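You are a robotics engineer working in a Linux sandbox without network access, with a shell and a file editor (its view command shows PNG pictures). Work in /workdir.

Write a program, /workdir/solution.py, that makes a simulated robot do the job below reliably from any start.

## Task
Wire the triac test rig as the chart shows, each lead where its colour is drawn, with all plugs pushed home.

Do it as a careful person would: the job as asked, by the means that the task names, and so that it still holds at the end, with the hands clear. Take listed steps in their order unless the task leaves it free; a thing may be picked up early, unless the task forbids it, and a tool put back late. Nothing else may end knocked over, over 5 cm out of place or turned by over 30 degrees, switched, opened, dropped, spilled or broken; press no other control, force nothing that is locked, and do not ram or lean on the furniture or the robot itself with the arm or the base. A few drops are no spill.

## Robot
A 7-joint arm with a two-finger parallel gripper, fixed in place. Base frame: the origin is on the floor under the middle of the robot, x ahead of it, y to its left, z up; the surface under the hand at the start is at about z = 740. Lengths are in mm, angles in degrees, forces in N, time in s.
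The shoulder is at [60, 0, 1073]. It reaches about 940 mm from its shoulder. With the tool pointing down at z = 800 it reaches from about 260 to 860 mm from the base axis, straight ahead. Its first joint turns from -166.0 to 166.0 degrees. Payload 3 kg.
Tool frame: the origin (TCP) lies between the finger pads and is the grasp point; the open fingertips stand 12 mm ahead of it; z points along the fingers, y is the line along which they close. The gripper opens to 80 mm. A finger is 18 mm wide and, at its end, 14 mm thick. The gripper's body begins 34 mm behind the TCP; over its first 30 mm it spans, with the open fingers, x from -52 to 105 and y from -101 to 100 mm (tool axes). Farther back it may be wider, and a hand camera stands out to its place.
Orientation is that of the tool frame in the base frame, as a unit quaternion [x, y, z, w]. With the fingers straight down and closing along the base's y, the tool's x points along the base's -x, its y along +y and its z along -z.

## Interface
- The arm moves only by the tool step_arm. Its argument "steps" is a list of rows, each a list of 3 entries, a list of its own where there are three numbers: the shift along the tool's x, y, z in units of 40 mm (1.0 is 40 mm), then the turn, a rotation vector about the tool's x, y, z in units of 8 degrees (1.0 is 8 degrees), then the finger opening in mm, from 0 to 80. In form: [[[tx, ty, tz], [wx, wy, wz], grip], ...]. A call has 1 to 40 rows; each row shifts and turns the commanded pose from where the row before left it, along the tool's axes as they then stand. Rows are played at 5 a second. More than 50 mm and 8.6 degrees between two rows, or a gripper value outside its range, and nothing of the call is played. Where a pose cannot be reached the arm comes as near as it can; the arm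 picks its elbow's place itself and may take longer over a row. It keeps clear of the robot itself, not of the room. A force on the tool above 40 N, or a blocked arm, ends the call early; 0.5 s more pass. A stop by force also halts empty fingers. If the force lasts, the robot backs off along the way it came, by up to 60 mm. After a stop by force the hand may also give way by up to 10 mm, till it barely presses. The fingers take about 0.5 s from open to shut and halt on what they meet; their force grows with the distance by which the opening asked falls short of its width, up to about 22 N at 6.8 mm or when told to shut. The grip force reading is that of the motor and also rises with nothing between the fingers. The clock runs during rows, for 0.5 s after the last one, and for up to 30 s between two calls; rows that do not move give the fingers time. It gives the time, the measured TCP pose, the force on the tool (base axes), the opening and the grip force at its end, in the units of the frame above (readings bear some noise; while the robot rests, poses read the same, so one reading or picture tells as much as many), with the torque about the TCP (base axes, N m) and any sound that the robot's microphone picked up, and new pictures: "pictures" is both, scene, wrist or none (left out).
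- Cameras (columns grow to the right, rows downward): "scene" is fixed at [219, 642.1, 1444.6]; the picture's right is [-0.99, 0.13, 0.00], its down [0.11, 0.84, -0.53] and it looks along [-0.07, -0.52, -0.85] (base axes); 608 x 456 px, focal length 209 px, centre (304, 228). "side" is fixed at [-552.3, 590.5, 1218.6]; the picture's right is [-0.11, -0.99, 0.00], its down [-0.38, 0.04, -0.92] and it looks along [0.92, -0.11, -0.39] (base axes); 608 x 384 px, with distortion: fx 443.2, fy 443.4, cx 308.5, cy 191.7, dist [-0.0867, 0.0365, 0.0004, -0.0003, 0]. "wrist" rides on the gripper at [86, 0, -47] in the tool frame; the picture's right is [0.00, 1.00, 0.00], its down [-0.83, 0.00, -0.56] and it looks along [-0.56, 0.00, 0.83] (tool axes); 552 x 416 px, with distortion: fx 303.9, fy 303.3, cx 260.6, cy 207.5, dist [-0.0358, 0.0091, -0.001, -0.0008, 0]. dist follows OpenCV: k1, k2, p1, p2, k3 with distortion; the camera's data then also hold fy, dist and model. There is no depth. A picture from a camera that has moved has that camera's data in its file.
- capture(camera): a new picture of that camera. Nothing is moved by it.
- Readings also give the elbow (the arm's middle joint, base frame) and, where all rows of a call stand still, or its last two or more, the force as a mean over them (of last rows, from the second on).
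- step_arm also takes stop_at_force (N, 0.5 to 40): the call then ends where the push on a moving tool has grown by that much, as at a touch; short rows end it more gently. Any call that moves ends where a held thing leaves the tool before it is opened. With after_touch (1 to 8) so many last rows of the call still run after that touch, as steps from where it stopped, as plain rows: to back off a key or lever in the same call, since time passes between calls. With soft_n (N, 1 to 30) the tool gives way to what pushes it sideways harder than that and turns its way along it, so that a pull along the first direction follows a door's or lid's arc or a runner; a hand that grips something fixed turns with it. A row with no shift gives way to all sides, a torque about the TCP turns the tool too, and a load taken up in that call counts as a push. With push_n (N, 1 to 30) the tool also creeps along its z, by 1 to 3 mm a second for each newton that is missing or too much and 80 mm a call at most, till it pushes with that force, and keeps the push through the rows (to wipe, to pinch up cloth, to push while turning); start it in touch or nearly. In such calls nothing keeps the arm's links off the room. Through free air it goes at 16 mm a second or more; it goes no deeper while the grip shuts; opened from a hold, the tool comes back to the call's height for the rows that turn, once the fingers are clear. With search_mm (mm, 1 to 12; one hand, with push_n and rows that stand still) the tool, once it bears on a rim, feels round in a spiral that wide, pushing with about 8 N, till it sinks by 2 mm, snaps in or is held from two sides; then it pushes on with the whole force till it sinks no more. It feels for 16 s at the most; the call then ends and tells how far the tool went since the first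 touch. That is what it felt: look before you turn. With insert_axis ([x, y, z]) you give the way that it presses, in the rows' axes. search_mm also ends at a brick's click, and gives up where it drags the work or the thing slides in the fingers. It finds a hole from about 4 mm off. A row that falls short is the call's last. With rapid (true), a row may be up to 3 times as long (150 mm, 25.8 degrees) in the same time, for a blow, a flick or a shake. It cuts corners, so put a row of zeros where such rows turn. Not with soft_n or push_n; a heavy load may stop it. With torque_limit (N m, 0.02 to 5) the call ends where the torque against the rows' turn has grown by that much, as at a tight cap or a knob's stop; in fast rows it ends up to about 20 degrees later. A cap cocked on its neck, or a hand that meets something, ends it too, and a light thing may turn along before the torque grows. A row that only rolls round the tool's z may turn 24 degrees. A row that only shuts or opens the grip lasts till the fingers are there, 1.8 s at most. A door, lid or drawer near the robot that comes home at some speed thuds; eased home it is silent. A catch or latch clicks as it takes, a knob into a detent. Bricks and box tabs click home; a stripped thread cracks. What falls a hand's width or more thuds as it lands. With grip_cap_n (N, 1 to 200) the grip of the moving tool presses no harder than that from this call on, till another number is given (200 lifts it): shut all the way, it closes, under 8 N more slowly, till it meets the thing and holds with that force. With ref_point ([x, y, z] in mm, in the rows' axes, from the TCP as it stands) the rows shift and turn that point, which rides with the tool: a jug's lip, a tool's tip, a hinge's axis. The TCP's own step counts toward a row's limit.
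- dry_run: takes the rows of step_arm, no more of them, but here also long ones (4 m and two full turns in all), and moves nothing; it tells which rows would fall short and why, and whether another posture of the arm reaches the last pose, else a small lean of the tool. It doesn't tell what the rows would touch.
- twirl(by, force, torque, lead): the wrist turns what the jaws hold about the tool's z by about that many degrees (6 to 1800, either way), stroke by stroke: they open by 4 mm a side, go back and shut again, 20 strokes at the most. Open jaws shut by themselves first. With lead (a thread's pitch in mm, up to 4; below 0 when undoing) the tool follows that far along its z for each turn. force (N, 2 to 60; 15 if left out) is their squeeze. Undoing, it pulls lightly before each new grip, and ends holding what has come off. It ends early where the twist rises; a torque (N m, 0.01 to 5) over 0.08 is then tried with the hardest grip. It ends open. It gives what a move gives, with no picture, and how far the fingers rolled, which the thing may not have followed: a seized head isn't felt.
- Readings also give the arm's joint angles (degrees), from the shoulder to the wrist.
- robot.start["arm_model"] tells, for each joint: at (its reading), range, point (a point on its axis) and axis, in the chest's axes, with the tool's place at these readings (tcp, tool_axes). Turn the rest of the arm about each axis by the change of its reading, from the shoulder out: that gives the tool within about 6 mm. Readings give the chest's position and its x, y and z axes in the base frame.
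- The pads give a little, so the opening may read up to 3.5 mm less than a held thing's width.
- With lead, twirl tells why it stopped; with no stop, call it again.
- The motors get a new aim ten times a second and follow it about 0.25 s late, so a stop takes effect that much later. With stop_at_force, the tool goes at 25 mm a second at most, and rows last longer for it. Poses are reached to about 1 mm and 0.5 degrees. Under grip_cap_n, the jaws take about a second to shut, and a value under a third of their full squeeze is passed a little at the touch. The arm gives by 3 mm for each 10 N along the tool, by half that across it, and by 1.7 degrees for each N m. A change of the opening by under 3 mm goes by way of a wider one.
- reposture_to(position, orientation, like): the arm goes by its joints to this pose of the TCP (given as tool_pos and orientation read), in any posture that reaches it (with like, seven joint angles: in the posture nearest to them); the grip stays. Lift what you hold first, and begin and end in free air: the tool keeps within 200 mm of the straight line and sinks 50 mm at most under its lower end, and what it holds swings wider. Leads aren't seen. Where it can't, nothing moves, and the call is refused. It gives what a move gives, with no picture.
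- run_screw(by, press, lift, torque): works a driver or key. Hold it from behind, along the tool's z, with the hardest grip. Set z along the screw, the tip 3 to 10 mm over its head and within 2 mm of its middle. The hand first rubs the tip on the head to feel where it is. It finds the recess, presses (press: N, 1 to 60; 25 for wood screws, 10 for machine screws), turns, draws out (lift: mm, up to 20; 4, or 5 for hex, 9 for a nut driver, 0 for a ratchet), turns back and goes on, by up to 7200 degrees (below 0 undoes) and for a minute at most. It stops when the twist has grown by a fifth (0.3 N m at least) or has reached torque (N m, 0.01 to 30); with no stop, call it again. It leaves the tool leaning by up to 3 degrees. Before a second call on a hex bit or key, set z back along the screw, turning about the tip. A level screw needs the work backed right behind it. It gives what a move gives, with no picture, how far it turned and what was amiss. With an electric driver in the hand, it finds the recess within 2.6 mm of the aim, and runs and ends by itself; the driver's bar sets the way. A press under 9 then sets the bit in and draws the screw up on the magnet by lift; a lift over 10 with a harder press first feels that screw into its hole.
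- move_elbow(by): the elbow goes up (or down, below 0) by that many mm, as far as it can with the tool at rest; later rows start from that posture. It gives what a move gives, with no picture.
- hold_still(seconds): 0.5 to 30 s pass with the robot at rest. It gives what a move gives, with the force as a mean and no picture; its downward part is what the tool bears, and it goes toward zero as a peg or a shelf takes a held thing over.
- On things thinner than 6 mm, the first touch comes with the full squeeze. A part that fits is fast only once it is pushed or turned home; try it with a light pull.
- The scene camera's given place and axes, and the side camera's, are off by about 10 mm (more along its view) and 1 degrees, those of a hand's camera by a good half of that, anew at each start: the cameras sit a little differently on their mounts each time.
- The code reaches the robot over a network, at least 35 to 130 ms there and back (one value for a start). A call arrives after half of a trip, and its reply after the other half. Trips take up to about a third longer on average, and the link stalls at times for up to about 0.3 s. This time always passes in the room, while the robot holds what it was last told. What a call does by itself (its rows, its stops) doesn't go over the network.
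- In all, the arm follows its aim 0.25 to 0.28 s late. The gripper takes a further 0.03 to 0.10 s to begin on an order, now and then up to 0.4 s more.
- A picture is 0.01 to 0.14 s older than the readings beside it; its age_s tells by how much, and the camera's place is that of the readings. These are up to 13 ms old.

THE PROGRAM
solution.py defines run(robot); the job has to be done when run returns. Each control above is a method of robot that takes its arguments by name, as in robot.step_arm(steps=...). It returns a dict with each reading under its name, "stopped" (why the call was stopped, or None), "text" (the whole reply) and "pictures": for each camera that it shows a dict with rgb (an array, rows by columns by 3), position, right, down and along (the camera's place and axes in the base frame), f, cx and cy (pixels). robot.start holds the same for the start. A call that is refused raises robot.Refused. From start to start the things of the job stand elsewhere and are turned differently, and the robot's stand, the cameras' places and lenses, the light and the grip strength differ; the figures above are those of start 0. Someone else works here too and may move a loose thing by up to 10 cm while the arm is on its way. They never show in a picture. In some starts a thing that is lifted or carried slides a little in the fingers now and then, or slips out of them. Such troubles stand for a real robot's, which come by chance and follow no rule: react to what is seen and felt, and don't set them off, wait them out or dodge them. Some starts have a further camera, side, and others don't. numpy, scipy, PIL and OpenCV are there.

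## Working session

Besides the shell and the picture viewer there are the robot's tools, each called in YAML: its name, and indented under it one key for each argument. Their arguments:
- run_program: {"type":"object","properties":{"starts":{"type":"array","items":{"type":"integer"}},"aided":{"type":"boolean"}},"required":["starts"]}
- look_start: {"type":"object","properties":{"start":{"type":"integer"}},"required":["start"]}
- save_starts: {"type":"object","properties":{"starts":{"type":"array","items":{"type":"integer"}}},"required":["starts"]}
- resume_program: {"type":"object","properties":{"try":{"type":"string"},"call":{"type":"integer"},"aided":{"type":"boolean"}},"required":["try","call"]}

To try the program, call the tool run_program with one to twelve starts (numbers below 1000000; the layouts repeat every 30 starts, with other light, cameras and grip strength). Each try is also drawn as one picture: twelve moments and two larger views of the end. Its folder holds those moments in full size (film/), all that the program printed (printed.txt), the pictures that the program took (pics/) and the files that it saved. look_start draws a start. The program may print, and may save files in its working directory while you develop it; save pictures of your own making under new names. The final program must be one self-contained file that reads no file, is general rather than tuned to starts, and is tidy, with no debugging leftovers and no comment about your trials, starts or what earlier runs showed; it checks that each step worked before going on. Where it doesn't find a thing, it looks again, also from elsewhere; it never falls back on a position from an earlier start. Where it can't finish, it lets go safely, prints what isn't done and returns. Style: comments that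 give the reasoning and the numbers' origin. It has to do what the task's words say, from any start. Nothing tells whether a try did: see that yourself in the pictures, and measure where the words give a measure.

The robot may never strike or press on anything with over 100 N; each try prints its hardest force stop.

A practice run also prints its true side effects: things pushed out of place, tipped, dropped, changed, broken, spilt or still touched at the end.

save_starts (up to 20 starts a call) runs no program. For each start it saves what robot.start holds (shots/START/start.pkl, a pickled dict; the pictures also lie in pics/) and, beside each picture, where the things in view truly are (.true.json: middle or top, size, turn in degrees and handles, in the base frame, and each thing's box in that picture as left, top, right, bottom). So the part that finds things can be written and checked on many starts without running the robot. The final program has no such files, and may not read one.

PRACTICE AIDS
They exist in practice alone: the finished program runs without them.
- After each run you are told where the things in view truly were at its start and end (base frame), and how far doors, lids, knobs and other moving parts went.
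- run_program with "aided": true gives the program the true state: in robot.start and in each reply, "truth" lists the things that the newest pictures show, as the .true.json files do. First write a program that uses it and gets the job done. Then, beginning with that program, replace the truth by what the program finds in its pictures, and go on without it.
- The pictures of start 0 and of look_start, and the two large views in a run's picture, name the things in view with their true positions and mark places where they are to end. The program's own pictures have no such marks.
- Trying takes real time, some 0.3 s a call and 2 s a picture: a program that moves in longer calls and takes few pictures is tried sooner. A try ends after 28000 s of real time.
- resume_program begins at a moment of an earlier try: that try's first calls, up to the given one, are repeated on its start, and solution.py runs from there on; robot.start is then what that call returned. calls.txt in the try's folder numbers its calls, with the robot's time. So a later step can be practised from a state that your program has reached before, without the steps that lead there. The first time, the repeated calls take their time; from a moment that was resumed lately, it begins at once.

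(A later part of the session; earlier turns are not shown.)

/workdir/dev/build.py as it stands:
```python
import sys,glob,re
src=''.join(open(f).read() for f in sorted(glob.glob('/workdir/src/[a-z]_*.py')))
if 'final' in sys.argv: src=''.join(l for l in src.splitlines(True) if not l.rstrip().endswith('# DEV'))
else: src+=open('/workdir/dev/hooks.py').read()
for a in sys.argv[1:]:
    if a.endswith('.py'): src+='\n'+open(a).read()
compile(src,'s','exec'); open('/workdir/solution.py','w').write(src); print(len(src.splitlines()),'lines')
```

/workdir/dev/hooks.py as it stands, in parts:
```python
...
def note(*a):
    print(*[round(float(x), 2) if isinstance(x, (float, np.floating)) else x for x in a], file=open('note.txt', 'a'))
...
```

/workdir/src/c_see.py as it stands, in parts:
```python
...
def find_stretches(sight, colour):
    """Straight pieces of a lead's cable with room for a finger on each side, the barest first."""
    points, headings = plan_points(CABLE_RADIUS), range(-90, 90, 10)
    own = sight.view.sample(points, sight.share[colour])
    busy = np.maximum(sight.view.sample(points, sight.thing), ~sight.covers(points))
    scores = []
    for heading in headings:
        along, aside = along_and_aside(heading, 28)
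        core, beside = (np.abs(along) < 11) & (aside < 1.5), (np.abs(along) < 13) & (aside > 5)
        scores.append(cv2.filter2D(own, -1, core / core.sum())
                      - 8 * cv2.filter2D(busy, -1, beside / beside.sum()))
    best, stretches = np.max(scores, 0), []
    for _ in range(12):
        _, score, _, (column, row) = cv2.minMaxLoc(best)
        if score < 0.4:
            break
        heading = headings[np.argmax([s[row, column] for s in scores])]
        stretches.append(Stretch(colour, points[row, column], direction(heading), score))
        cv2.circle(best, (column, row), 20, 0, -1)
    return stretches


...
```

View /workdir/v/m.png

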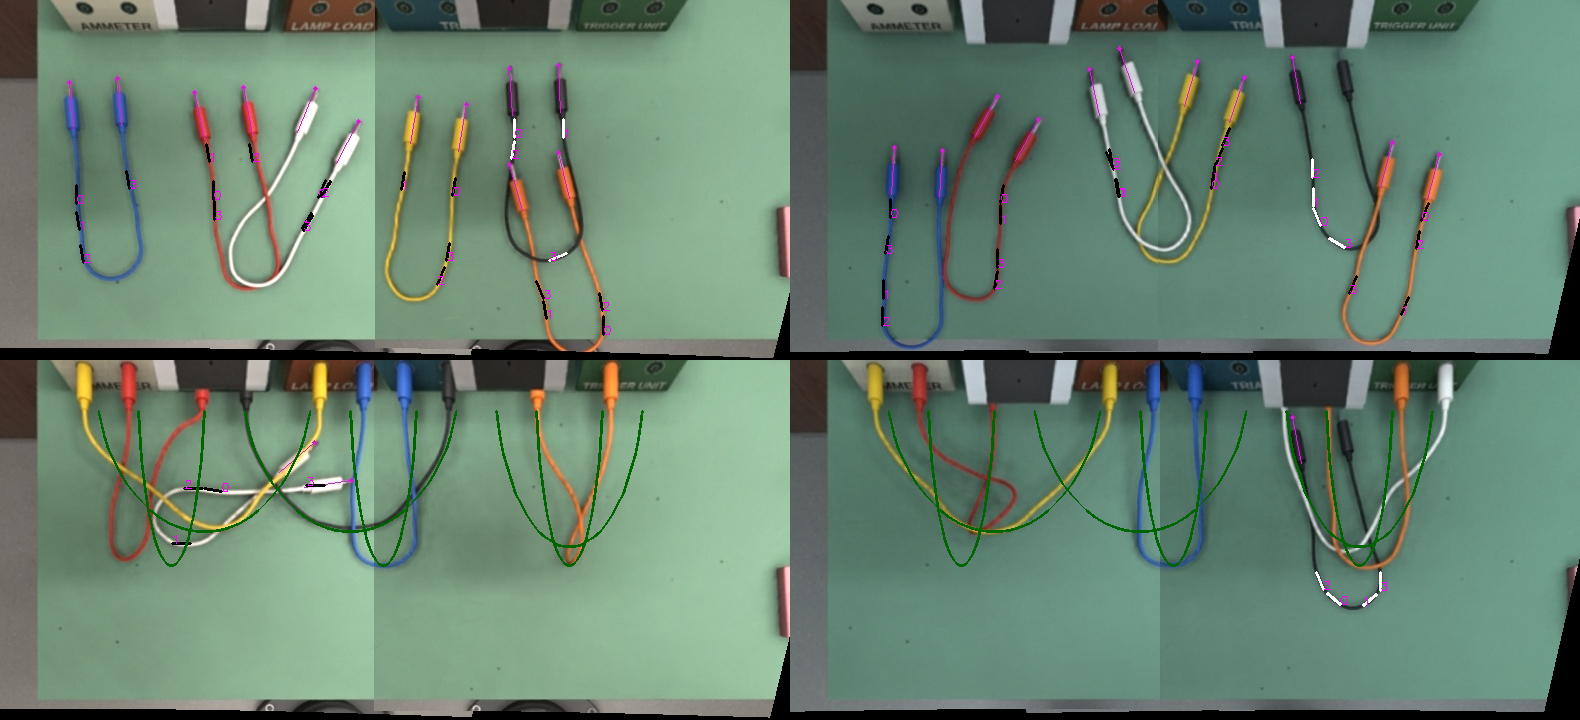

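```bash
cd /workdir; python - <<'E'
def sub(f,a,b,n=1):
    s=open(f).read(); assert a in s,(f,a); open(f,'w').write(s.replace(a,b,n))
sub('src/c_see.py','''        scores.append(cv2.filter2D(own, -1, core / core.sum())
                      - 8 * cv2.filter2D(busy, -1, beside / beside.sum()))''','''        scores.append(cv2.filter2D(own, -1, np.float32(core / core.sum()))
                      - 8 * cv2.filter2D(busy, -1, np.float32(beside / beside.sum())))''')
E
python dev/build.py; python -m pyflakes solution.py 2>&1 | head
```

```text
1419 lines
python3.13: No module named pyflakes
```

run_program:
  starts: [31,32,33,37,39,40]

```text
start 31: the program ran to its end; ended at 950 s after 545 calls; force stops 0; side effects: none; picture: runs/011_start31/film.png
truly, at the start (base frame, mm): red lead middle [425.0, 319.0, 743.0]; red plug middle [528.0, 351.0, 746.0], turned -86.0 degrees; red plug middle [532.0, 304.0, 746.0], turned -86.0 degrees; yellow lead middle [506.0, 148.0, 743.0]; yellow plug middle [612.0, 173.0, 746.0], turned -92.0 degrees; yellow plug middle [611.0, 125.0, 746.0], turned -92.0 degrees; blue lead middle [474.0, 484.0, 743.0]; blue plug middle [572.0, 440.0, 746.0], turned -127.0 degrees; blue plug middle [543.0, 402.0, 746.0], turned -127.0 degrees; black lead middle [510.0, 20.0, 743.0]; black plug middle [613.0, 51.0, 746.0], turned -86.0 degrees; black plug middle [616.0, 3.0, 746.0], turned -86.0 degrees; white lead middle [406.0, 228.0, 743.0]; white plug middle [514.0, 231.0, 746.0], turned -101.0 degrees; white plug middle [504.0, 184.0, 746.0], turned -101.0 degrees; orange lead middle [536.0, -133.0, 743.0]
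truly, at the end (base frame, mm): red lead middle [556.0, 375.0, 755.0]; red plug middle [650.0, 351.0, 774.0], turned -90.0 degrees; red plug middle [650.0, 417.0, 774.0], turned -90.0 degrees; yellow lead middle [575.0, 349.0, 774.0]; yellow plug middle [650.0, 457.0, 774.0], turned -91.0 degrees; yellow plug middle [650.0, 245.0, 774.0], turned -96.0 degrees; blue lead middle [548.0, 172.0, 755.0]; blue plug middle [650.0, 205.0, 774.0], turned -90.0 degrees; blue plug middle [650.0, 139.0, 774.0], turned -90.0 degrees; black lead middle [561.0, 207.0, 761.0]; black plug middle [650.0, 311.0, 774.0], turned -90.0 degrees; black plug middle [650.0, 99.0, 774.0], turned -90.0 degrees; white lead middle [551.0, -12.0, 760.0]; white plug middle [650.0, 59.0, 774.0], turned -90.0 degrees; white plug middle [650.0, -87.0, 774.0], turned -90.0 degrees; orange lead middle [548.0, -21.0, 759.0]
taken [0, 1, 2, 3, 4, 5, 6, 7, 8, 9, 10, 11] t 949.8

start 32: the program ran to its end; ended at 565 s after 323 calls; force stops 0; side effects: none; picture: runs/011_start32/film.png
truly, at the start (base frame, mm): red lead middle [79.0, 591.0, 744.0]; red plug middle [159.0, 663.0, 747.0], turned -62.0 degrees; red plug middle [182.0, 622.0, 746.0], turned -62.0 degrees; yellow lead middle [289.0, 455.0, 743.0]; yellow plug middle [345.0, 547.0, 746.0], turned -45.0 degrees; yellow plug middle [380.0, 514.0, 746.0], turned -45.0 degrees; blue lead middle [138.0, 640.0, 743.0]; blue plug middle [159.0, 746.0, 746.0], turned -24.0 degrees; blue plug middle [203.0, 726.0, 746.0], turned -24.0 degrees; black lead middle [306.0, 355.0, 743.0]; black plug middle [361.0, 448.0, 746.0], turned -43.0 degrees; black plug middle [396.0, 415.0, 746.0], turned -43.0 degrees; white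 lead middle [172.0, 493.0, 743.0]; white plug middle [244.0, 574.0, 746.0], turned -54.0 degrees; white plug middle [272.0, 535.0, 746.0], turned -54.0 degrees; orange lead middle [438.0, 324.0, 743.0]
truly, at the end (base frame, mm): red lead middle [159.0, 696.0, 757.0]; red plug middle [246.0, 742.0, 774.0], turned -45.0 degrees; red plug middle [200.0, 790.0, 774.0], turned -45.0 degrees; yellow lead middle [189.0, 680.0, 762.0]; yellow plug middle [321.0, 668.0, 774.0], turned 135.0 degrees; yellow plug middle [172.0, 818.0, 774.0], turned -45.0 degrees; blue lead middle [301.0, 549.0, 767.0]; blue plug middle [397.0, 593.0, 774.0], turned -45.0 degrees; blue plug middle [350.0, 640.0, 774.0], turned 135.0 degrees; black lead middle [287.0, 582.0, 767.0]; black plug middle [425.0, 565.0, 774.0], turned -45.0 degrees; black plug middle [275.0, 715.0, 774.0], turned 136.0 degrees; white lead middle [435.0, 416.0, 756.0]; white plug middle [453.0, 537.0, 774.0], turned -45.0 degrees; white plug middle [556.0, 434.0, 774.0], turned -45.0 degrees; orange lead middle [439.0, 410.0, 767.0]
taken [0, 1, 2, 3, 4, 5, 6, 7, 8, 9, 10, 11] t 565.2

start 33: the program ran to its end; ended at 742 s after 432 calls; force stops 1, the hardest at 42 N; side effects: none; picture: runs/011_start33/film.png
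truly, at the start (base frame, mm): red lead middle [117.0, 526.0, 744.0]; red plug middle [148.0, 633.0, 746.0], turned -29.0 degrees; red plug middle [187.0, 604.0, 746.0], turned -30.0 degrees; yellow lead middle [193.0, 390.0, 743.0]; yellow plug middle [266.0, 470.0, 746.0], turned -55.0 degrees; yellow plug middle [293.0, 430.0, 746.0], turned -55.0 degrees; blue lead middle [-106.0, 594.0, 742.0]; blue plug middle [-4.0, 631.0, 746.0], turned -83.0 degrees; blue plug middle [2.0, 584.0, 746.0], turned -83.0 degrees; black lead middle [301.0, 317.0, 743.0]; black plug middle [337.0, 417.0, 746.0], turned -30.0 degrees; black plug middle [379.0, 393.0, 746.0], turned -30.0 degrees; white lead middle [135.0, 451.0, 744.0]; white plug middle [189.0, 545.0, 746.0], turned -42.0 degrees; white plug middle [224.0, 512.0, 746.0], turned -44.0 degrees; orange lead middle [328.0, 195.0, 743.0]
truly, at the end (base frame, mm): red lead middle [83.0, 621.0, 755.0]; red plug middle [129.0, 719.0, 774.0], turned -45.0 degrees; red plug middle [176.0, 672.0, 774.0], turned -45.0 degrees; yellow lead middle [113.0, 610.0, 760.0]; yellow plug middle [101.0, 747.0, 774.0], turned -45.0 degrees; yellow plug middle [251.0, 598.0, 774.0], turned -45.0 degrees; blue lead middle [227.0, 476.0, 758.0]; blue plug middle [279.0, 569.0, 774.0], turned -45.0 degrees; blue plug middle [326.0, 523.0, 774.0], turned -45.0 degrees; black lead middle [219.0, 511.0, 765.0]; black plug middle [354.0, 494.0, 774.0], turned 136.0 degrees; black plug middle [204.0, 643.0, 774.0], turned -45.0 degrees; white lead middle [366.0, 344.0, 756.0]; white plug middle [382.0, 466.0, 774.0], turned -45.0 degrees; white plug middle [486.0, 363.0, 774.0], turned -45.0 degrees; orange lead middle [372.0, 346.0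, 755.0]
taken [0, 1, 2, 3, 4, 5, 6, 7, 8, 9, 10, 11] t 741.4

start 37: the program ran to its end; ended at 735 s after 464 calls; force stops 2, the hardest at 52 N; side effects: none; picture: runs/011_start37/film.png
truly, at the start (base frame, mm): red lead middle [274.0, 466.0, 744.0]; red plug middle [294.0, 573.0, 746.0], turned -24.0 degrees; red plug middle [338.0, 552.0, 746.0], turned -23.0 degrees; yellow lead middle [377.0, 395.0, 743.0]; yellow plug middle [443.0, 482.0, 746.0], turned -52.0 degrees; yellow plug middle [473.0, 445.0, 746.0], turned -52.0 degrees; blue lead middle [104.0, 518.0, 743.0]; blue plug middle [172.0, 602.0, 746.0], turned -52.0 degrees; blue plug middle [201.0, 565.0, 746.0], turned -52.0 degrees; black lead middle [424.0, 307.0, 743.0]; black plug middle [511.0, 372.0, 746.0], turned -66.0 degrees; black plug middle [530.0, 328.0, 746.0], turned -66.0 degrees; white lead middle [257.0, 410.0, 743.0]; white plug middle [342.0, 475.0, 746.0], turned -64.0 degrees; white plug middle [363.0, 431.0, 746.0], turned -64.0 degrees; orange lead middle [480.0, 174.0, 743.0]
truly, at the end (base frame, mm): red lead middle [263.0, 592.0, 762.0]; red plug middle [353.0, 637.0, 774.0], turned 138.0 degrees; red plug middle [306.0, 684.0, 774.0], turned -45.0 degrees; yellow lead middle [291.0, 583.0, 777.0]; yellow plug middle [428.0, 562.0, 774.0], turned -45.0 degrees; yellow plug middle [278.0, 712.0, 774.0], turned 135.0 degrees; blue lead middle [409.0, 436.0, 758.0]; blue plug middle [456.0, 534.0, 774.0], turned -45.0 degrees; blue plug middle [503.0, 487.0, 774.0], turned -45.0 degrees; black lead middle [395.0, 488.0, 765.0]; black plug middle [530.0, 458.0, 774.0], turned -45.0 degrees; black plug middle [380.0, 607.0, 774.0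], turned 135.0 degrees; white lead middle [545.0, 310.0, 766.0]; white plug middle [663.0, 327.0, 774.0], turned -45.0 degrees; white plug middle [559.0, 431.0, 774.0], turned 135.0 degrees; orange lead middle [544.0, 362.0, 783.0]
taken [0, 1, 2, 3, 4, 5, 6, 7, 8, 9, 10, 11] t 734.6

start 39: the program ran to its end; ended at 795 s after 459 calls; force stops 0; side effects: none; picture: runs/011_start39/film.png
truly, at the start (base frame, mm): red lead middle [160.0, 594.0, 743.0]; red plug middle [220.0, 683.0, 746.0], turned -47.0 degrees; red plug middle [253.0, 648.0, 746.0], turned -47.0 degrees; yellow lead middle [293.0, 406.0, 743.0]; yellow plug middle [340.0, 504.0, 746.0], turned -38.0 degrees; yellow plug middle [377.0, 474.0, 746.0], turned -38.0 degrees; blue lead middle [112.0, 668.0, 743.0]; blue plug middle [172.0, 758.0, 746.0], turned -47.0 degrees; blue plug middle [204.0, 723.0, 746.0], turned -47.0 degrees; black lead middle [406.0, 337.0, 743.0]; black plug middle [428.0, 442.0, 746.0], turned -25.0 degrees; black plug middle [472.0, 422.0, 746.0], turned -25.0 degrees; white lead middle [231.0, 533.0, 743.0]; white plug middle [294.0, 621.0, 746.0], turned -49.0 degrees; white plug middle [326.0, 585.0, 746.0], turned -49.0 degrees; orange lead middle [545.0, 293.0, 743.0]
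truly, at the end (base frame, mm): red lead middle [195.0, 660.0, 756.0]; red plug middle [282.0, 708.0, 774.0], turned -45.0 degrees; red plug middle [235.0, 755.0, 774.0], turned -45.0 degrees; yellow lead middle [223.0, 645.0, 767.0]; yellow plug middle [357.0, 633.0, 774.0], turned 135.0 degrees; yellow plug middle [207.0, 783.0, 774.0], turned -45.0 degrees; blue lead middle [335.0, 510.0, 756.0]; blue plug middle [385.0, 605.0, 774.0], turned -45.0 degrees; blue plug middle [432.0, 558.0, 774.0], turned -45.0 degrees; black lead middle [325.0, 538.0, 762.0]; black plug middle [310.0, 679.0, 774.0], turned -44.0 degrees; black plug middle [460.0, 530.0, 774.0], turned -45.0 degrees; white lead middle [470.0, 380.0, 757.0]; white plug middle [489.0, 501.0, 774.0], turned -45.0 degrees; white plug middle [592.0, 398.0, 774.0], turned -45.0 degrees; orange lead middle [467.0, 377.0, 761.0]
taken [0, 1, 2, 3, 4, 5, 6, 7, 8, 9, 10, 11] t 794.7

start 40: the program ran to its end; ended at 541 s after 318 calls; force stops 0; side effects: none; picture: runs/011_start40/film.png
truly, at the start (base frame, mm): red lead middle [111.0, 615.0, 743.0]; red plug middle [187.0, 694.0, 746.0], turned -60.0 degrees; red plug middle [211.0, 652.0, 746.0], turned -60.0 degrees; yellow lead middle [224.0, 444.0, 744.0]; yellow plug middle [305.0, 515.0, 746.0], turned -62.0 degrees; yellow plug middle [328.0, 473.0, 746.0], turned -62.0 degrees; blue lead middle [5.0, 608.0, 743.0]; blue plug middle [75.0, 690.0, 746.0], turned -53.0 degrees; blue plug middle [103.0, 652.0, 746.0], turned -53.0 degrees; black lead middle [307.0, 468.0, 743.0]; black plug middle [375.0, 552.0, 746.0], turned -52.0 degrees; black plug middle [405.0, 514.0, 746.0], turned -52.0 degrees; white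 lead middle [170.0, 523.0, 743.0]; white plug middle [250.0, 596.0, 746.0], turned -60.0 degrees; white plug middle [273.0, 554.0, 746.0], turned -60.0 degrees; orange lead middle [364.0, 345.0, 743.0]
truly, at the end (base frame, mm): red lead middle [161.0, 686.0, 755.0]; red plug middle [200.0, 790.0, 774.0], turned -45.0 degrees; red plug middle [247.0, 743.0, 774.0], turned -45.0 degrees; yellow lead middle [183.0, 681.0, 760.0]; yellow plug middle [172.0, 818.0, 774.0], turned -45.0 degrees; yellow plug middle [321.0, 668.0, 774.0], turned -45.0 degrees; blue lead middle [298.0, 546.0, 757.0]; blue plug middle [350.0, 640.0, 774.0], turned -45.0 degrees; blue plug middle [397.0, 593.0, 774.0], turned -45.0 degrees; black lead middle [303.0, 593.0, 760.0]; black plug middle [425.0, 565.0, 774.0], turned -45.0 degrees; black plug middle [275.0, 715.0, 774.0], turned -45.0 degrees; white lead middle [433.0, 417.0, 758.0]; white plug middle [453.0, 537.0, 774.0], turned -45.0 degrees; white plug middle [556.0, 433.0, 774.0], turned -45.0 degrees; orange lead middle [432.0, 413.0, 756.0]
taken [0, 1, 2, 3, 4, 5, 6, 7, 8, 9, 10, 11] t 540.8
```

```bash
cd /workdir; cat > dev/sm.sh <<'E'
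#!/bin/bash
# short summary of the troubles in runs
for d in "$@"; do echo "== $d $(grep -c '^survey' $d/note.txt) surveys; $(tail -1 $d/printed.txt | cut -c1-150)"; grep -n -i 'FAILED\|RIM\|False\|REFIT\|DRAW\|grasp None\|gone\|badfit\|push home\|^check \|  t=' $d/note.txt | cut -c1-${W:-190}; done
E
chmod +x dev/sm.sh; dev/sm.sh runs/011_*
```

```text
== runs/011_start31 13 surveys; taken [0, 1, 2, 3, 4, 5, 6, 7, 8, 9, 10, 11] t 949.8
12:  RIM [-0.4  0.3 -0.6]
13:      t=95.2 [-18.8 -25.2  41.9] F[ 1.6 -4.4 -0.6] op 10.9 ['push_n', 'search_mm', 'insert_axis'] stopped in row 2: it sank and bears again, or is held from two sides; the commanded pose 
48:  RIM [ 1.1 -1.4 -0.8]
49:      t=263.3 [127.8 -30.9  40.3] F[ 0.  -4.3 -1.6] op 11.2 ['push_n', 'search_mm', 'insert_axis'] stopped in row 2: it sank and bears again, or is held from two sides; the commanded pose
67:  RIM [-0.3  1.6 -0.6]
68:      t=349.1 [ 87.1 -23.   40.3] F[ 1.8 -4.  -0. ] op 11.4 ['push_n', 'search_mm', 'insert_axis'] stopped in row 2: it sank and bears again, or is held from two sides; the commanded pose
82:  grasp None socket 10 place [ 107. -150.    6.]
84:check empty [0, 4, 9, 10] 1:-14.3/-14.2 2:-14.5/-14.0 3:-12.7/-14.4/-12.5 5:-14.6/-14.2/-13.6 6:-13.7/-14.7/-14.0 7:-11.9/-13.0/-12.6 8:-14.6/-14.6 11:-14.3
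91:  grasp None socket 0 place [-123. -150.    6.]
95:  grasp None socket 0 place [-123. -150.    6.]
97:check empty [0, 4, 9, 10] 1:-14.5/-14.1 2:-14.7/-14.1 3:-12.2/-14.4/-12.4 5:-13.9/-14.2/-14.7/-13.6 6:-13.9/-14.4/-14.4 7:-12.2/-13.2/-12.8 8:-14.4/-14.6/-14.2 11:-14.4
104:  grasp None socket 10 place [ 107. -150.    6.]
106:DRAW OUT orange
111:check empty [0, 4, 9, 10] 1:-14.7/-14.4 2:-14.9/-14.1 3:-13.2/-14.6/-12.9 5:-13.8/-14.6/-14.8/-14.0 6:-13.9/-14.8/-14.7 7:-13.0/-13.9/-13.1 8:-14.6/-14.5 11:-14.0/-13.6
118:  grasp None socket 0 place [-123. -150.    6.]
122:  grasp None socket 0 place [-123. -150.    6.]
124:DRAW OUT yellow
129:check empty [0, 4, 9, 10] 1:-14.3/-14.1 2:-14.5/-14.3 3:-12.5/-14.3/-12.7 5:-13.9/-14.4/-13.8 6:-13.9/-14.7/-14.5 7:-12.1/-12.6 8:-14.3/-14.4/-13.8 11:-14.3/-13.5
135:    [pic 38 gone]
137:    [pic 39 gone]
138:DRAW OUT yellow
139:    [pic 40 gone]
140:    [pic 41 gone]
142:    [pic 42 badfit]
144:    [pic 43 badfit]
145:check empty [0, 4, 9, 10] 1:-14.1/-14.4 2:-14.4/-14.3 3:-12.9/-14.1/-5.4 5:-14.1/-14.3/-14.1 6:-13.9/-14.5/-14.1 7:-12.3/-12.5 8:-14.6/-13.0 11:-14.6
152:  grasp None socket 9 place [ 290. -150.    6.]
160:  RIM [-1.   0.7 -0.9]
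161:      t=698.9 [166.8 -25.3  43.4] F[ 1.3 -3.8 -0. ] op 10.7 ['push_n', 'search_mm', 'insert_axis'] stopped in row 2: it sank and bears again, or is held from two sides; the commanded pos
173:DRAW OUT yellow
175:  grasp None
177:    [pic 53 gone]
178:    [pic 54 gone]
183:check empty [0, 4] 1:-14.1/-13.9 2:-14.6/-13.9 3:-12.7/-14.1/-13.2 5:-14.6/-14.2/-13.5 6:-13.8/-15.0/-14.1 7:-12.2/-12.9/-12.5 8:-14.4/-14.6/-13.6 9:-14.2/-14.1 10:-14.7/-14.3 11:-14.2/-
194:  RIM [-0.9 -0.  -0.3]
195:      t=864.6 [-271.3  -25.    40.8] F[ 0.5 -5.6 -0.2] op 11.3 ['push_n', 'search_mm', 'insert_axis'] stopped in row 2: it sank and bears again, or is held from two sides; the commanded 
203:  RIM [-0.  -6.3 -0.7]
204:  pushed [ -0.  -24.3  -0.7] False [ 0.4 -1.4  0.6]
206:check empty [4] 0:-15.7/-14.3 1:-14.3/-13.7 2:-13.9/-14.1 3:-12.7/-13.5/-12.7 5:-13.9/-13.9/-14.4/-14.1 6:-14.0/-14.5/-13.9 7:-12.1/-13.1/-12.1 8:-14.4/-14.2 9:-14.0/-14.5 10:-14.1/-14.8
217:check empty [] 0:-15.3/-14.3 1:-14.3/-14.0 2:-14.0/-13.9 3:-12.4/-13.8/-13.7 4:-14.5/-14.8/-15.2 5:-13.7/-13.8/-14.6/-14.2 6:-13.7/-14.8/-13.9 7:-12.4/-13.7/-11.8 8:-13.1/-14.6/-14.4 9:-
== runs/011_start32 6 surveys; taken [0, 1, 2, 3, 4, 5, 6, 7, 8, 9, 10, 11] t 565.2
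29:  RIM [ 0.3  1.  -0.4]
30:      t=182.7 [-165.2  -21.4   40.6] F[ 1.9 -6.   0.4] op 11.3 ['push_n', 'search_mm', 'insert_axis'] stopped in row 2: it sank and bears again, or is held from two sides; the commanded p
89:  RIM [ 0.9  4.4 -0.6]
90:      t=468.7 [-58.9 -20.5  41.8] F[ 1.7 -6.   0.8] op 11.3 ['push_n', 'search_mm', 'insert_axis'] stopped in row 2: it sank and bears again, or is held from two sides; the commanded pose
108:  RIM [-1.2  1.1 -1.6]
109:      t=552.7 [-125.2  -23.7   42.3] F[ 1.3 -5.3  0.2] op 11.0 ['push_n', 'search_mm', 'insert_axis'] stopped in row 2: it sank and bears again, or is held from two sides; the commanded 
111:check empty [] 0:-15.0/-14.1 1:-14.3/-13.8 2:-14.9/-14.9 3:-13.2/-14.0/-13.5 4:-15.1/-15.6/-15.1 5:-13.6/-14.0/-14.3 6:-14.0/-14.6/-13.7 7:-13.1/-14.2/-13.2 8:-14.0/-14.8/-14.5 9:-14.3/-
== runs/011_start33 9 surveys; taken [0, 1, 2, 3, 4, 5, 6, 7, 8, 9, 10, 11] t 741.4
32:  grasp None socket 0 place None
34:check empty [0, 3, 5, 6, 7, 8, 9, 10, 11] 1:-14.6/-14.6 2:-14.6/-14.7 4:-14.7/-15.5/-15.3
40:  grasp None socket 0 place None
42:REFIT yellow
44:      t=220.9 [-59.3 -53.1  41.4] F[-0.1  0.4  0.6] op 11.4 [] None ['heard: pop']
46:  RIM [-1.   1.  -0.2]
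47:      t=250.6 [-271.3  -22.3   42. ] F[ 1.6 -4.2  0. ] op 11.4 ['push_n', 'search_mm', 'insert_axis'] stopped in row 2: it sank and bears again, or is held from two sides; the commanded p
98:      t=478.1 [-43.5 -97.4 156.5] F[-0.9 -1.3  1.4] op 11.0 [] stopped in row 11: the force on the tool passed its limit at 42 N (the readings are from after the stop); the commanded pose
99:check empty [5, 6, 8, 11] 0:-15.8/-15.0 1:-15.0/-14.5 2:-14.6/-14.6 3:-14.6/-15.0/-14.4 4:-14.7/-15.2/-15.3 7:-13.5/-14.7/-13.7 9:-14.6/-14.5 10:-14.2/-14.8
130:  grasp None socket 8 place None
132:check empty [8] 0:-15.3/-15.5 1:-14.6/-14.6 2:-14.6/-14.3 3:-14.7/-15.1/-14.4 4:-15.4/-15.9/-14.7 5:-15.0/-14.6/-14.1 6:-14.3/-15.1/-14.4 7:-13.3/-14.8/-13.0 9:-14.8/-14.6 10:-15.2/-14.4
138:  grasp None socket 8 place None
140:REFIT white
142:      t=669.0 [271.3 -54.8  42.8] F[ 0.1 -0.6  0.2] op 11.2 [] None ['heard: pop']
144:  RIM [-0.3  1.7 -0.7]
145:      t=700.3 [272.2 -25.2  42.9] F[ 1.6 -4.3  1.3] op 11.1 ['push_n', 'search_mm', 'insert_axis'] stopped in row 2: it sank and bears again, or is held from two sides; the commanded pos
154:check empty [] 0:-14.9/-15.6 1:-14.7/-14.7 2:-14.7/-14.4 3:-14.5/-14.7/-14.6 4:-15.1/-15.3/-15.0 5:-14.8/-14.6/-14.1 6:-14.0/-14.8/-14.3 7:-12.8/-14.4/-13.9 8:-15.1/-15.5 9:-14.7/-14.4 1
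== runs/011_start37 10 surveys; taken [0, 1, 2, 3, 4, 5, 6, 7, 8, 9, 10, 11] t 734.6
19:  pushed [-0.5 -2.9 -0.7] False [2.3 2.7 0.9]
21:check empty [10, 11] 0: 1:-12.9/-11.9 2: 3: 4: 5: 6: 7: 8: 9:
82:  RIM [ 0.7 -0.3 -0.5]
83:      t=410.8 [-271.9  -23.5   39.3] F[ 0.5 -6.  -0.3] op 11.0 ['push_n', 'search_mm', 'insert_axis'] stopped in row 2: it sank and bears again, or is held from two sides; the commanded p
84:  pushed [ 0.  -5.4 -3.1] False [ 0.5 -1.3 -0.5]
86:check empty [11] 0: 1:-12.6/-12.7 2:-12.7/-13.8/-12.7 3:-11.8/-13.5/-12.6 4:-12.6/-14.2/-14.2 5: 6: 7:-11.1/-13.5/-11.9 8: 9:-13.8/-14.7 10:-13.4/-14.8
102:  grasp None socket 11 place [ 150. -150.    6.]
109:      t=497.8 [ -40.8 -129.2  123.3] F[-3.3 10.4 -9.5] op 11.5 [] stopped in row 10: the force on the tool passed its limit at 52 N (the readings are from after the stop); the commanded 
110:      t=500.4 [ -42.8 -143.1   91.3] F[-3.3 13.4 -4.5] op 11.5 [] stopped in row 6: the force on the tool passed its limit at 51 N (the readings are from after the stop); the commanded p
111:check empty [] 0:-14.9/-13.7 1:-13.5/-13.3 2:-13.5/-14.3/-13.4 3:-13.9/-12.0 4:-13.7/-14.7/-14.7 5: 6: 7:-12.8/-14.4/-14.0 8: 9:-14.0/-15.1 10:-13.8/-15.3 11:
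146:  RIM [ 0.3 -7.9  0. ]
147:  pushed [  0.3 -25.9   0. ] False [ 0.1 -2.5  0.7]
149:      t=677.9 [148.9 -52.  193.5] F[ 0.8 -0.   0.7] op 0.2 [] None ['out of reach, approached as far as the arm can: row 2 (row 2: joint 1 at its end (1 is at the shoulder); short by 5.0
150:      t=679.1 [148.2 -51.9 193.3] F[ 0.5  0.4 -1. ] op 0.2 [] None ['out of reach, approached as far as the arm can: row 1 (row 1: joint 1 at its end (1 is at the shoulder); short by 36.
151:      t=680.3 [142.9 -53.1 192.8] F[0.  0.8 0.2] op 0.2 [] None ['out of reach, approached as far as the arm can: row 1 (row 1: joint 1 at its end (1 is at the shoulder); short by 30.0 m
152:check empty [] 0: 1: 2: 3: 4:-14.0/-13.3/-13.7 5:-13.4/-13.6/-12.9/-13.5 6:-13.1/-13.7/-13.3/-13.9 7:-13.2/-13.9/-13.8/-14.3 8: 9:-14.2/-14.6/-14.4/-14.6 10:-14.3/-13.9/-13.5/-13.8 11:-1
154:      t=685.8 [  10.9 -132.9  246.7] F[-0.1  0.6 -0.6] op 0.2 [] None ['out of reach, approached as far as the arm can: row 4 (row 4: joint 1 at its end (1 is at the shoulder); short by 
164:      t=717.2 [149.  -51.5 193.3] F[-0.1 -0.5 -0.5] op 0.0 [] None ['out of reach, approached as far as the arm can: row 2 (row 2: joint 1 at its end (1 is at the shoulder); short by 4.0
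165:      t=718.4 [148.4 -52.2 192.9] F[ 0.1 -0.7 -0.4] op 0.0 [] None ['out of reach, approached as far as the arm can: row 1 (row 1: joint 1 at its end (1 is at the shoulder); short by 36.
166:      t=719.6 [146.6 -52.2 192.9] F[ 0.9 -0.4 -0.1] op 0.0 [] None ['out of reach, approached as far as the arm can: row 1 (row 1: joint 1 at its end (1 is at the shoulder); short by 34.
167:check empty [] 0: 1: 2: 3: 4:-13.9/-13.8/-13.9 5:-13.1/-13.7/-13.6/-13.4 6:-12.9/-13.9/-13.7/-13.6 7:-13.0/-14.1/-14.0/-14.1 8:-14.6/-15.6/-15.6/-15.4 9:-14.3/-15.0/-15.0/-14.5 10:-14.1/
169:      t=724.8 [144.7 -53.1 192.3] F[1.3 0.1 0.7] op 0.0 [] None ['out of reach, approached as far as the arm can: row 3 (row 3: joint 1 at its end (1 is at the shoulder); short by 35.0 m
170:      t=726.8 [143.1 -52.7 192.3] F[0.5 0.1 0. ] op 0.0 [] None ['out of reach, approached as far as the arm can: row 1 (row 1: joint 1 at its end (1 is at the shoulder); short by 36.0 m
171:      t=727.9 [142.1 -53.2 193.2] F[ 0.1 -0.4  0.2] op 0.0 [] None ['out of reach, approached as far as the arm can: row 1 (row 1: joint 1 at its end (1 is at the shoulder); short by 38.
172:check empty [] 0: 1: 2: 3: 4:-13.8/-13.9/-13.7 5:-13.5/-13.5/-13.4/-13.4 6:-13.4/-13.9/-13.7/-13.9 7:-13.3/-13.9/-14.3/-14.0 8:-14.9/-15.2/-15.7/-15.8 9:-14.8/-14.9/-14.7/-14.6 10:-14.9/
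174:      t=732.3 [146.5 -52.7 192. ] F[-0.5  0.2 -0.6] op 0.0 [] None ['out of reach, approached as far as the arm can: row 3 (row 3: joint 1 at its end (1 is at the shoulder); short by 37.
175:      t=733.4 [145.3 -53.2 192. ] F[ 0.4 -0.6 -0.3] op 0.0 [] None ['out of reach, approached as far as the arm can: row 1 (row 1: joint 1 at its end (1 is at the shoulder); short by 35.
176:      t=734.6 [143.9 -52.7 191.8] F[-0.3  0.4 -0.5] op 0.0 [] None ['out of reach, approached as far as the arm can: row 1 (row 1: joint 1 at its end (1 is at the shoulder); short by 34.
177:check empty [] 0: 1: 2: 3: 4:-13.3/-13.6/-13.9 5:-13.8/-13.2/-13.4/-13.4 6:-13.7/-13.5/-13.8/-13.7 7:-12.9/-13.9/-14.0/-14.2 8:-14.9/-15.4/-15.2/-15.2 9:-14.9/-14.6/-14.8/-14.7 10:-15.0/
== runs/011_start39 10 surveys; taken [0, 1, 2, 3, 4, 5, 6, 7, 8, 9, 10, 11] t 794.7
53:  RIM [ 0.2  1.3 -0. ]
54:      t=292.2 [270.8 -21.7  42.4] F[-1.5 -4.   0.4] op 11.1 ['push_n', 'search_mm', 'insert_axis'] stopped in row 2: it sank and bears again, or is held from two sides; the commanded pose
61:  grasp None socket 0 place [-122. -150.    6.]
65:  grasp None socket 0 place [-122. -150.    6.]
67:check empty [0, 3, 4, 7, 9, 10] 1:-14.8/-13.7 2:-15.0/-13.7 5:-13.7/-14.3/-14.6/-13.6 6:-14.3/-14.7/-14.3 8:-13.9/-14.4/-13.9 11:-14.0/-13.7
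91:  grasp None socket 9 place [ 290. -150.    6.]
93:check empty [0, 4, 9, 10] 1:-13.4/-13.8 2:-13.6/-13.9 3:-12.3/-13.5/-11.7 5:-13.7/-13.9/-13.3 6:-14.2/-14.2/-13.9 7:-11.9/-13.0/-11.5 8:-14.1/-13.8/-12.9 11:-14.1/-13.5
100:  grasp None socket 9 place [ 290. -150.    6.]
102:DRAW OUT orange
107:  PICK FAILED [-0.5  1.2  0.6]
112:  PICK FAILED [ 0.  -0.8  0.9]
117:check empty [0, 4, 9, 10] 1:-13.7/-14.4 2:-13.9/-14.4 3:-13.0/-14.1/-13.2 5:-14.1/-13.8/-13.9/-13.8 6:-14.5/-14.1/-13.9 7:-11.5/-12.7/-12.2 8:-13.9/-14.0/-13.0 11:-14.3/-13.1
135:  RIM [ 1.  -0.8  0.3]
136:      t=640.0 [-61.1 -27.4  40.9] F[-0.2 -5.3  0.1] op 10.7 ['push_n', 'search_mm', 'insert_axis'] stopped in row 2: it sank and bears again, or is held from two sides; the commanded pos
137:  pushed [-1.1 -4.6 -1. ] False [0.  0.6 1.6]
139:check empty [4, 9, 10] 0:-15.1/-14.8 1:-14.1/-14.5 2:-14.1/-14.4 3:-12.2/-14.1/-14.2 5:-13.7/-14.0/-15.4/-13.7 6:-14.2/-15.8/-13.9 7:-12.5/-14.6/-12.2 8:-13.2/-15.1/-14.4 11:-14.2/-14.2
167:check empty [] 0:-14.9/-15.7 1:-14.6/-14.4 2:-14.6/-14.4 3:-13.2/-14.3/-12.1 4:-14.2/-15.2/-14.4 5:-14.2/-14.5/-14.0 6:-14.1/-14.2/-14.7 7:-11.7/-12.9/-12.7 8:-14.1/-14.1/-13.9 9:-14.1/-
== runs/011_start40 6 surveys; taken [0, 1, 2, 3, 4, 5, 6, 7, 8, 9, 10, 11] t 540.8
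88:  RIM [ 0.1 -0.7 -0.7]
89:      t=450.1 [-59.2 -22.   42. ] F[ 1.6 -5.8  1. ] op 10.8 ['push_n', 'search_mm', 'insert_axis'] stopped in row 2: it sank and bears again, or is held from two sides; the commanded pose
108:check empty [] 0:-15.3/-15.9 1:-14.8/-14.8 2:-14.8/-14.5 3:-13.4/-15.1/-13.0 4:-15.5/-16.0/-15.5 5:-13.9/-14.2/-14.5/-14.0 6:-13.3/-14.4/-14.4 7:-11.9/-13.5/-13.1 8:-14.2/-14.4 9:-13.8/-
```

View /workdir/runs/011_start31/film.png

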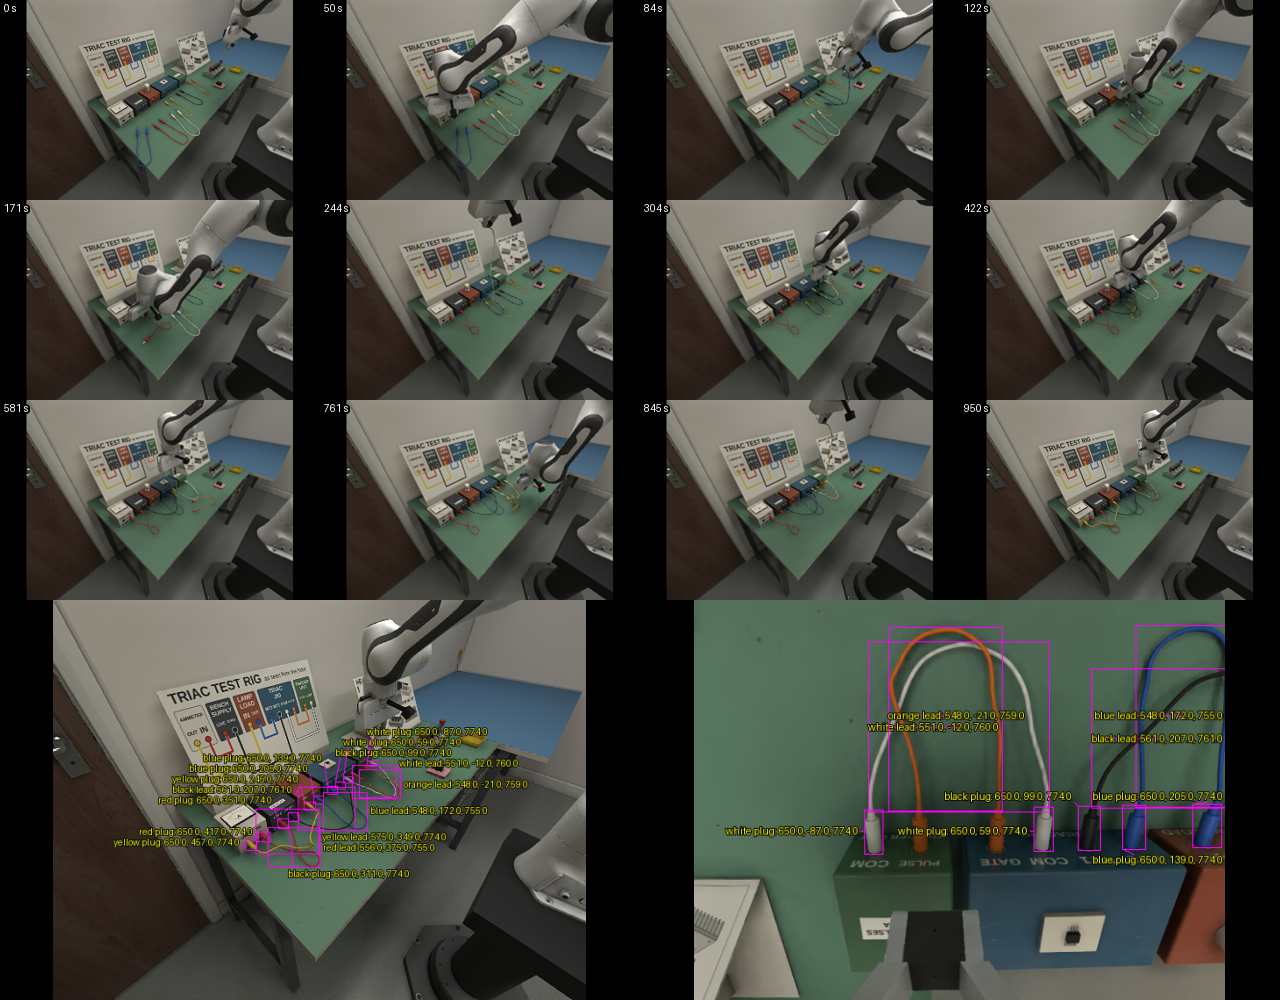

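```bash
cd /workdir; grep -v '\[pic' runs/011_start37/note.txt | cut -c1-260 | sed -n '1,20p;66,112p'; sed -n '149p' runs/011_start37/note.txt; grep -n 't=67[0-9]' runs/011_start37/moves.txt | cut -c1-600
```

```text
rig [476.8 526.9 741.7] -44.95 [ 5.2  0.2 -9.9  0.2  0.4 -0.3] 0.23 9
chart yrrkybbkwoow
survey t=38 blu(-271,-167,-7) blu(-223,-173,-7) red(-161,-101,21) red(-115,-85,21) whi(-61,-136,-19) whi(-15,-152,-19) yel(6,-60,-6) yel(54,-66,-8) bla(131,-90,-21) bla(176,-108,-21) ora(218,-149,5) ora(266,-145,5) taken 0
order ('red', 'white', 'black', 'orange', 'yellow', 'blue') {}
try red [-115.5  -85.1    6. ] 21.47
  seen Plug red [-115.4  -84.2    5.2] 21.58 0.58 0.93 3
  grasp ('along -4 skew 0 tilt 10 open 24 w 12 lift 1.0 cost 0.0', [0, 0]) socket 1 place [-122. -150.    6.]
  picked [-0.5 -0.  -0.1] 11.4 [ 0.1 -0.   0. ]
  pushed [ 0.3  1.1 -0.5] True [-0.1 -2.   0.6]
try red [-122. -150.    6.] -0.0
  seen Plug red [-130.  -148.1   11. ] -3.11 -16.22 0.9 3
  grasp ('along -4 skew 0 tilt 10 open 24 w 12 lift 10.7 cost 3.0', [38, 0]) socket 2 place None
  picked [0.2 1.  0.7] 11.3 [ 0.2 -0.3  0.1]
  pushed [-0.5 -2.9 -0.7] False [2.3 2.7 0.9]
check empty [10, 11] 0: 1:-12.9/-11.9 2: 3: 4: 5: 6: 7: 8: 9:
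survey t=133 blu(-272,-167,-7) blu(-224,-172,-8) red(-166,-148,-6) whi(-44,-147,-71) whi(-15,-165,-98) yel(5,-60,-7) yel(52,-66,-7) bla(131,-91,-21) bla(176,-108,-21) ora(218,-149,5) ora(266,-145,5) taken 1
try red [-166.1 -147.7    6. ] -6.07
  seen Plug red [-164.6 -147.     5.2] -6.27 -0.16 0.92 3
  grasp ('along -4 skew 0 tilt 10 open 24 w 12 lift 4.5 cost 3.0', [103, 0]) socket 2 place None
  picked [-0.6  0.9  0.3] 11.0 [0.3 0.3 0.4]
  pushed [ 0.2  0.7 -0.4] True [ 0.8 -2.3 -1.4]
survey t=467 blu(-269,-167,-7) blu(-221,-172,-9) whi(-103,-121,57) whi(-32,-148,-95) taken 8
order ('white', 'blue') {'red': 1, 'yellow': 1}
try white [-103.3 -120.9    6. ] 56.95
  seen Plug white [-101.  -122.4    8. ] 55.82 3.57 0.9 3
  grasp None socket 11 place [ 150. -150.    6.]
try white [ -32.2 -148.     6. ] -94.67
  seen Plug white [ -34.2 -148.4    7.3] -94.27 -0.62 0.88 3
  grasp ('along -4 skew 12 tilt 10 open 28 w 12 lift 1.0 cost 1.5', [0, 0]) socket 11 place [ 150. -150.    6.]
  picked [0.2 0.1 0.7] 11.1 [-0.7  0.8  0.2]
      t=497.8 [ -40.8 -129.2  123.3] F[-3.3 10.4 -9.5] op 11.5 [] stopped in row 10: the force on the tool passed its limit at 52 N (the readings are from after the stop); the commanded pose is now the measured one []
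      t=500.4 [ -42.8 -143.1   91.3] F[-3.3 13.4 -4.5] op 11.5 [] stopped in row 6: the force on the tool passed its limit at 51 N (the readings are from after the stop); the commanded pose is now the measured one []
check empty [] 0:-14.9/-13.7 1:-13.5/-13.3 2:-13.5/-14.3/-13.4 3:-13.9/-12.0 4:-13.7/-14.7/-14.7 5: 6: 7:-12.8/-14.4/-14.0 8: 9:-14.0/-15.1 10:-13.8/-15.3 11:
survey t=518 blu(-270,-167,-7) blu(-222,-172,-8) whi(-91,-123,-57) whi(-27,-141,-40) taken 8
order ('white', 'blue') {'red': 1, 'yellow': 1, 'white': 1}
try blue [-270.4 -166.8    6. ] -7.18
  seen Plug blue [-269.7 -165.7    4. ] -7.78 0.94 0.92 3
  grasp ('along -4 skew 0 tilt 10 open 24 w 12 lift 1.0 cost 0.0', [0, 0]) socket 5 place [  90. -150.    6.]
  picked [ 0.4  0.2 -0.1] 11.2 [0.1 0.3 0. ]
  pushed [0.5 1.4 0. ] True [ 0.7 -1.1  1.4]
try blue [  90. -150.    6.] -0.0
  seen Plug blue [  87.1 -154.3    6. ] -54.16 -0.6 0.92 3
  grasp ('along -4 skew 0 tilt 10 open 24 w 12 lift 1.0 cost 0.0', [0, 0]) socket 6 place None
  picked [-0.  -0.  -0.3] 11.3 [-0.   0.2  0.1]
  pushed [ 0.3 -0.5 -0.1] True [ 0.9  0.6 -0.1]
survey t=596 whi(-91,-124,-56) whi(-26,-142,-40) taken 10
order ('white',) {'red': 1, 'yellow': 1, 'white': 1}
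try white [ -91.4 -124.5    6. ] -56.19
  seen Plug white [ -90.  -124.1    7. ] -56.76 -0.73 0.91 3
  grasp ('along -4 skew 0 tilt 10 open 24 w 12 lift 1.0 cost 0.0', [0, 0]) socket 11 place [ 150. -150.    6.]
  picked [-0.4 -0.9  0.1] 11.3 [-0.1 -0.1  0.1]
  pushed [ 0.4 -1.1 -0. ] True [-0.1 -0.4 -0.4]
try white [ 150. -150.    6.] -0.0
  seen Plug white [ 184.3 -151.2   10.8] -12.54 -13.88 0.87 3
  grasp ('along -13 skew -36 tilt 10 open 40 w 12 lift 1.0 cost 6.8', [0, 0]) socket 8 place None
  picked [-0.2 -0.1  0.8] 11.2 [-0.1  0.3  0.1]
  RIM [ 0.3 -7.9  0. ]
  pushed [  0.3 -25.9   0. ] False [ 0.1 -2.5  0.7]
      t=677.9 [148.9 -52.  193.5] F[ 0.8 -0.   0.7] op 0.2 [] None ['out of reach, approached as far as the arm can: row 2 (row 2: joint 1 at its end (1 is at the shoulder); short by 5.0 mm and 0.0 degrees)']
      t=679.1 [148.2 -51.9 193.3] F[ 0.5  0.4 -1. ] op 0.2 [] None ['out of reach, approached as far as the arm can: row 1 (row 1: joint 1 at its end (1 is at the shoulder); short by 36.0 mm and 1.0 degrees)']
      t=680.3 [142.9 -53.1 192.8] F[0.  0.8 0.2] op 0.2 [] None ['out of reach, approached as far as the arm can: row 1 (row 1: joint 1 at its end (1 is at the shoulder); short by 30.0 mm and 0.0 degrees)']
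check empty [] 0: 1: 2: 3: 4:-14.0/-13.3/-13.7 5:-13.4/-13.6/-12.9/-13.5 6:-13.1/-13.7/-13.3/-13.9 7:-13.2/-13.9/-13.8/-14.3 8: 9:-14.2/-14.6/-14.4/-14.6 10:-14.3/-13.9/-13.5/-13.8 11:-14.5/-14.0/-13.5/-13.5
      t=685.8 [  10.9 -132.9  246.7] F[-0.1  0.6 -0.6] op 0.2 [] None ['out of reach, approached as far as the arm can: row 4 (row 4: joint 1 at its end (1 is at the shoulder); short by 11.0 mm and 0.0 degrees)']
survey t=686 whi(124,-132,20) taken 11
try white [ 124.  -131.7    6. ] 19.75
  seen Plug white [ 123.3 -131.     7. ] 19.74 -1.11 0.9 3
  grasp ('along -4 skew 0 tilt 10 open 24 w 12 lift 1.0 cost 0.0', [0, 0]) socket 8 place None
      t=677.9 [148.9 -52.  193.5] F[ 0.8 -0.   0.7] op 0.2 [] None ['out of reach, approached as far as the arm can: row 2 (row 2: joint 1 at its end (1 is at the shoulder); short by 5.0 mm and 0.0 degrees)']
302:      t=670.0 [ 125.9 -158.7   53. ] F[ 0.   0.  -0.5] op 11.2 [] None []
303:      t=672.6 [ 126.9 -151.9   16.7] F[ 0.5 -0.4  0. ] op 11.2 ['stop_at_force'] None []
304:      t=673.6 [ 127.  -151.9   16.9] F[0.  0.3 0.2] op 22.6 [] None []
305:      t=674.8 [ 126.3 -168.7  105.4] F[-0.1 -0.1  0.4] op 22.6 [] None []
306:      t=676.5 [215.2 -59.6 192.4] F[ 0.1 -0.2 -0.9] op 0.2 [] None []
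307:      t=677.9 [148.9 -52.  193.5] F[ 0.8 -0.   0.7] op 0.2 [] None ['out of reach, approached as far as the arm can: row 2 (row 2: joint 1 at its end (1 is at the shoulder); short by 5.0 mm and 0.0 degrees)']
308:      t=679.1 [148.2 -51.9 193.3] F[ 0.5  0.4 -1. ] op 0.2 [] None ['out of reach, approached as far as the arm can: row 1 (row 1: joint 1 at its end (1 is at the shoulder); short by 36.0 mm and 1.0 degrees)']
```

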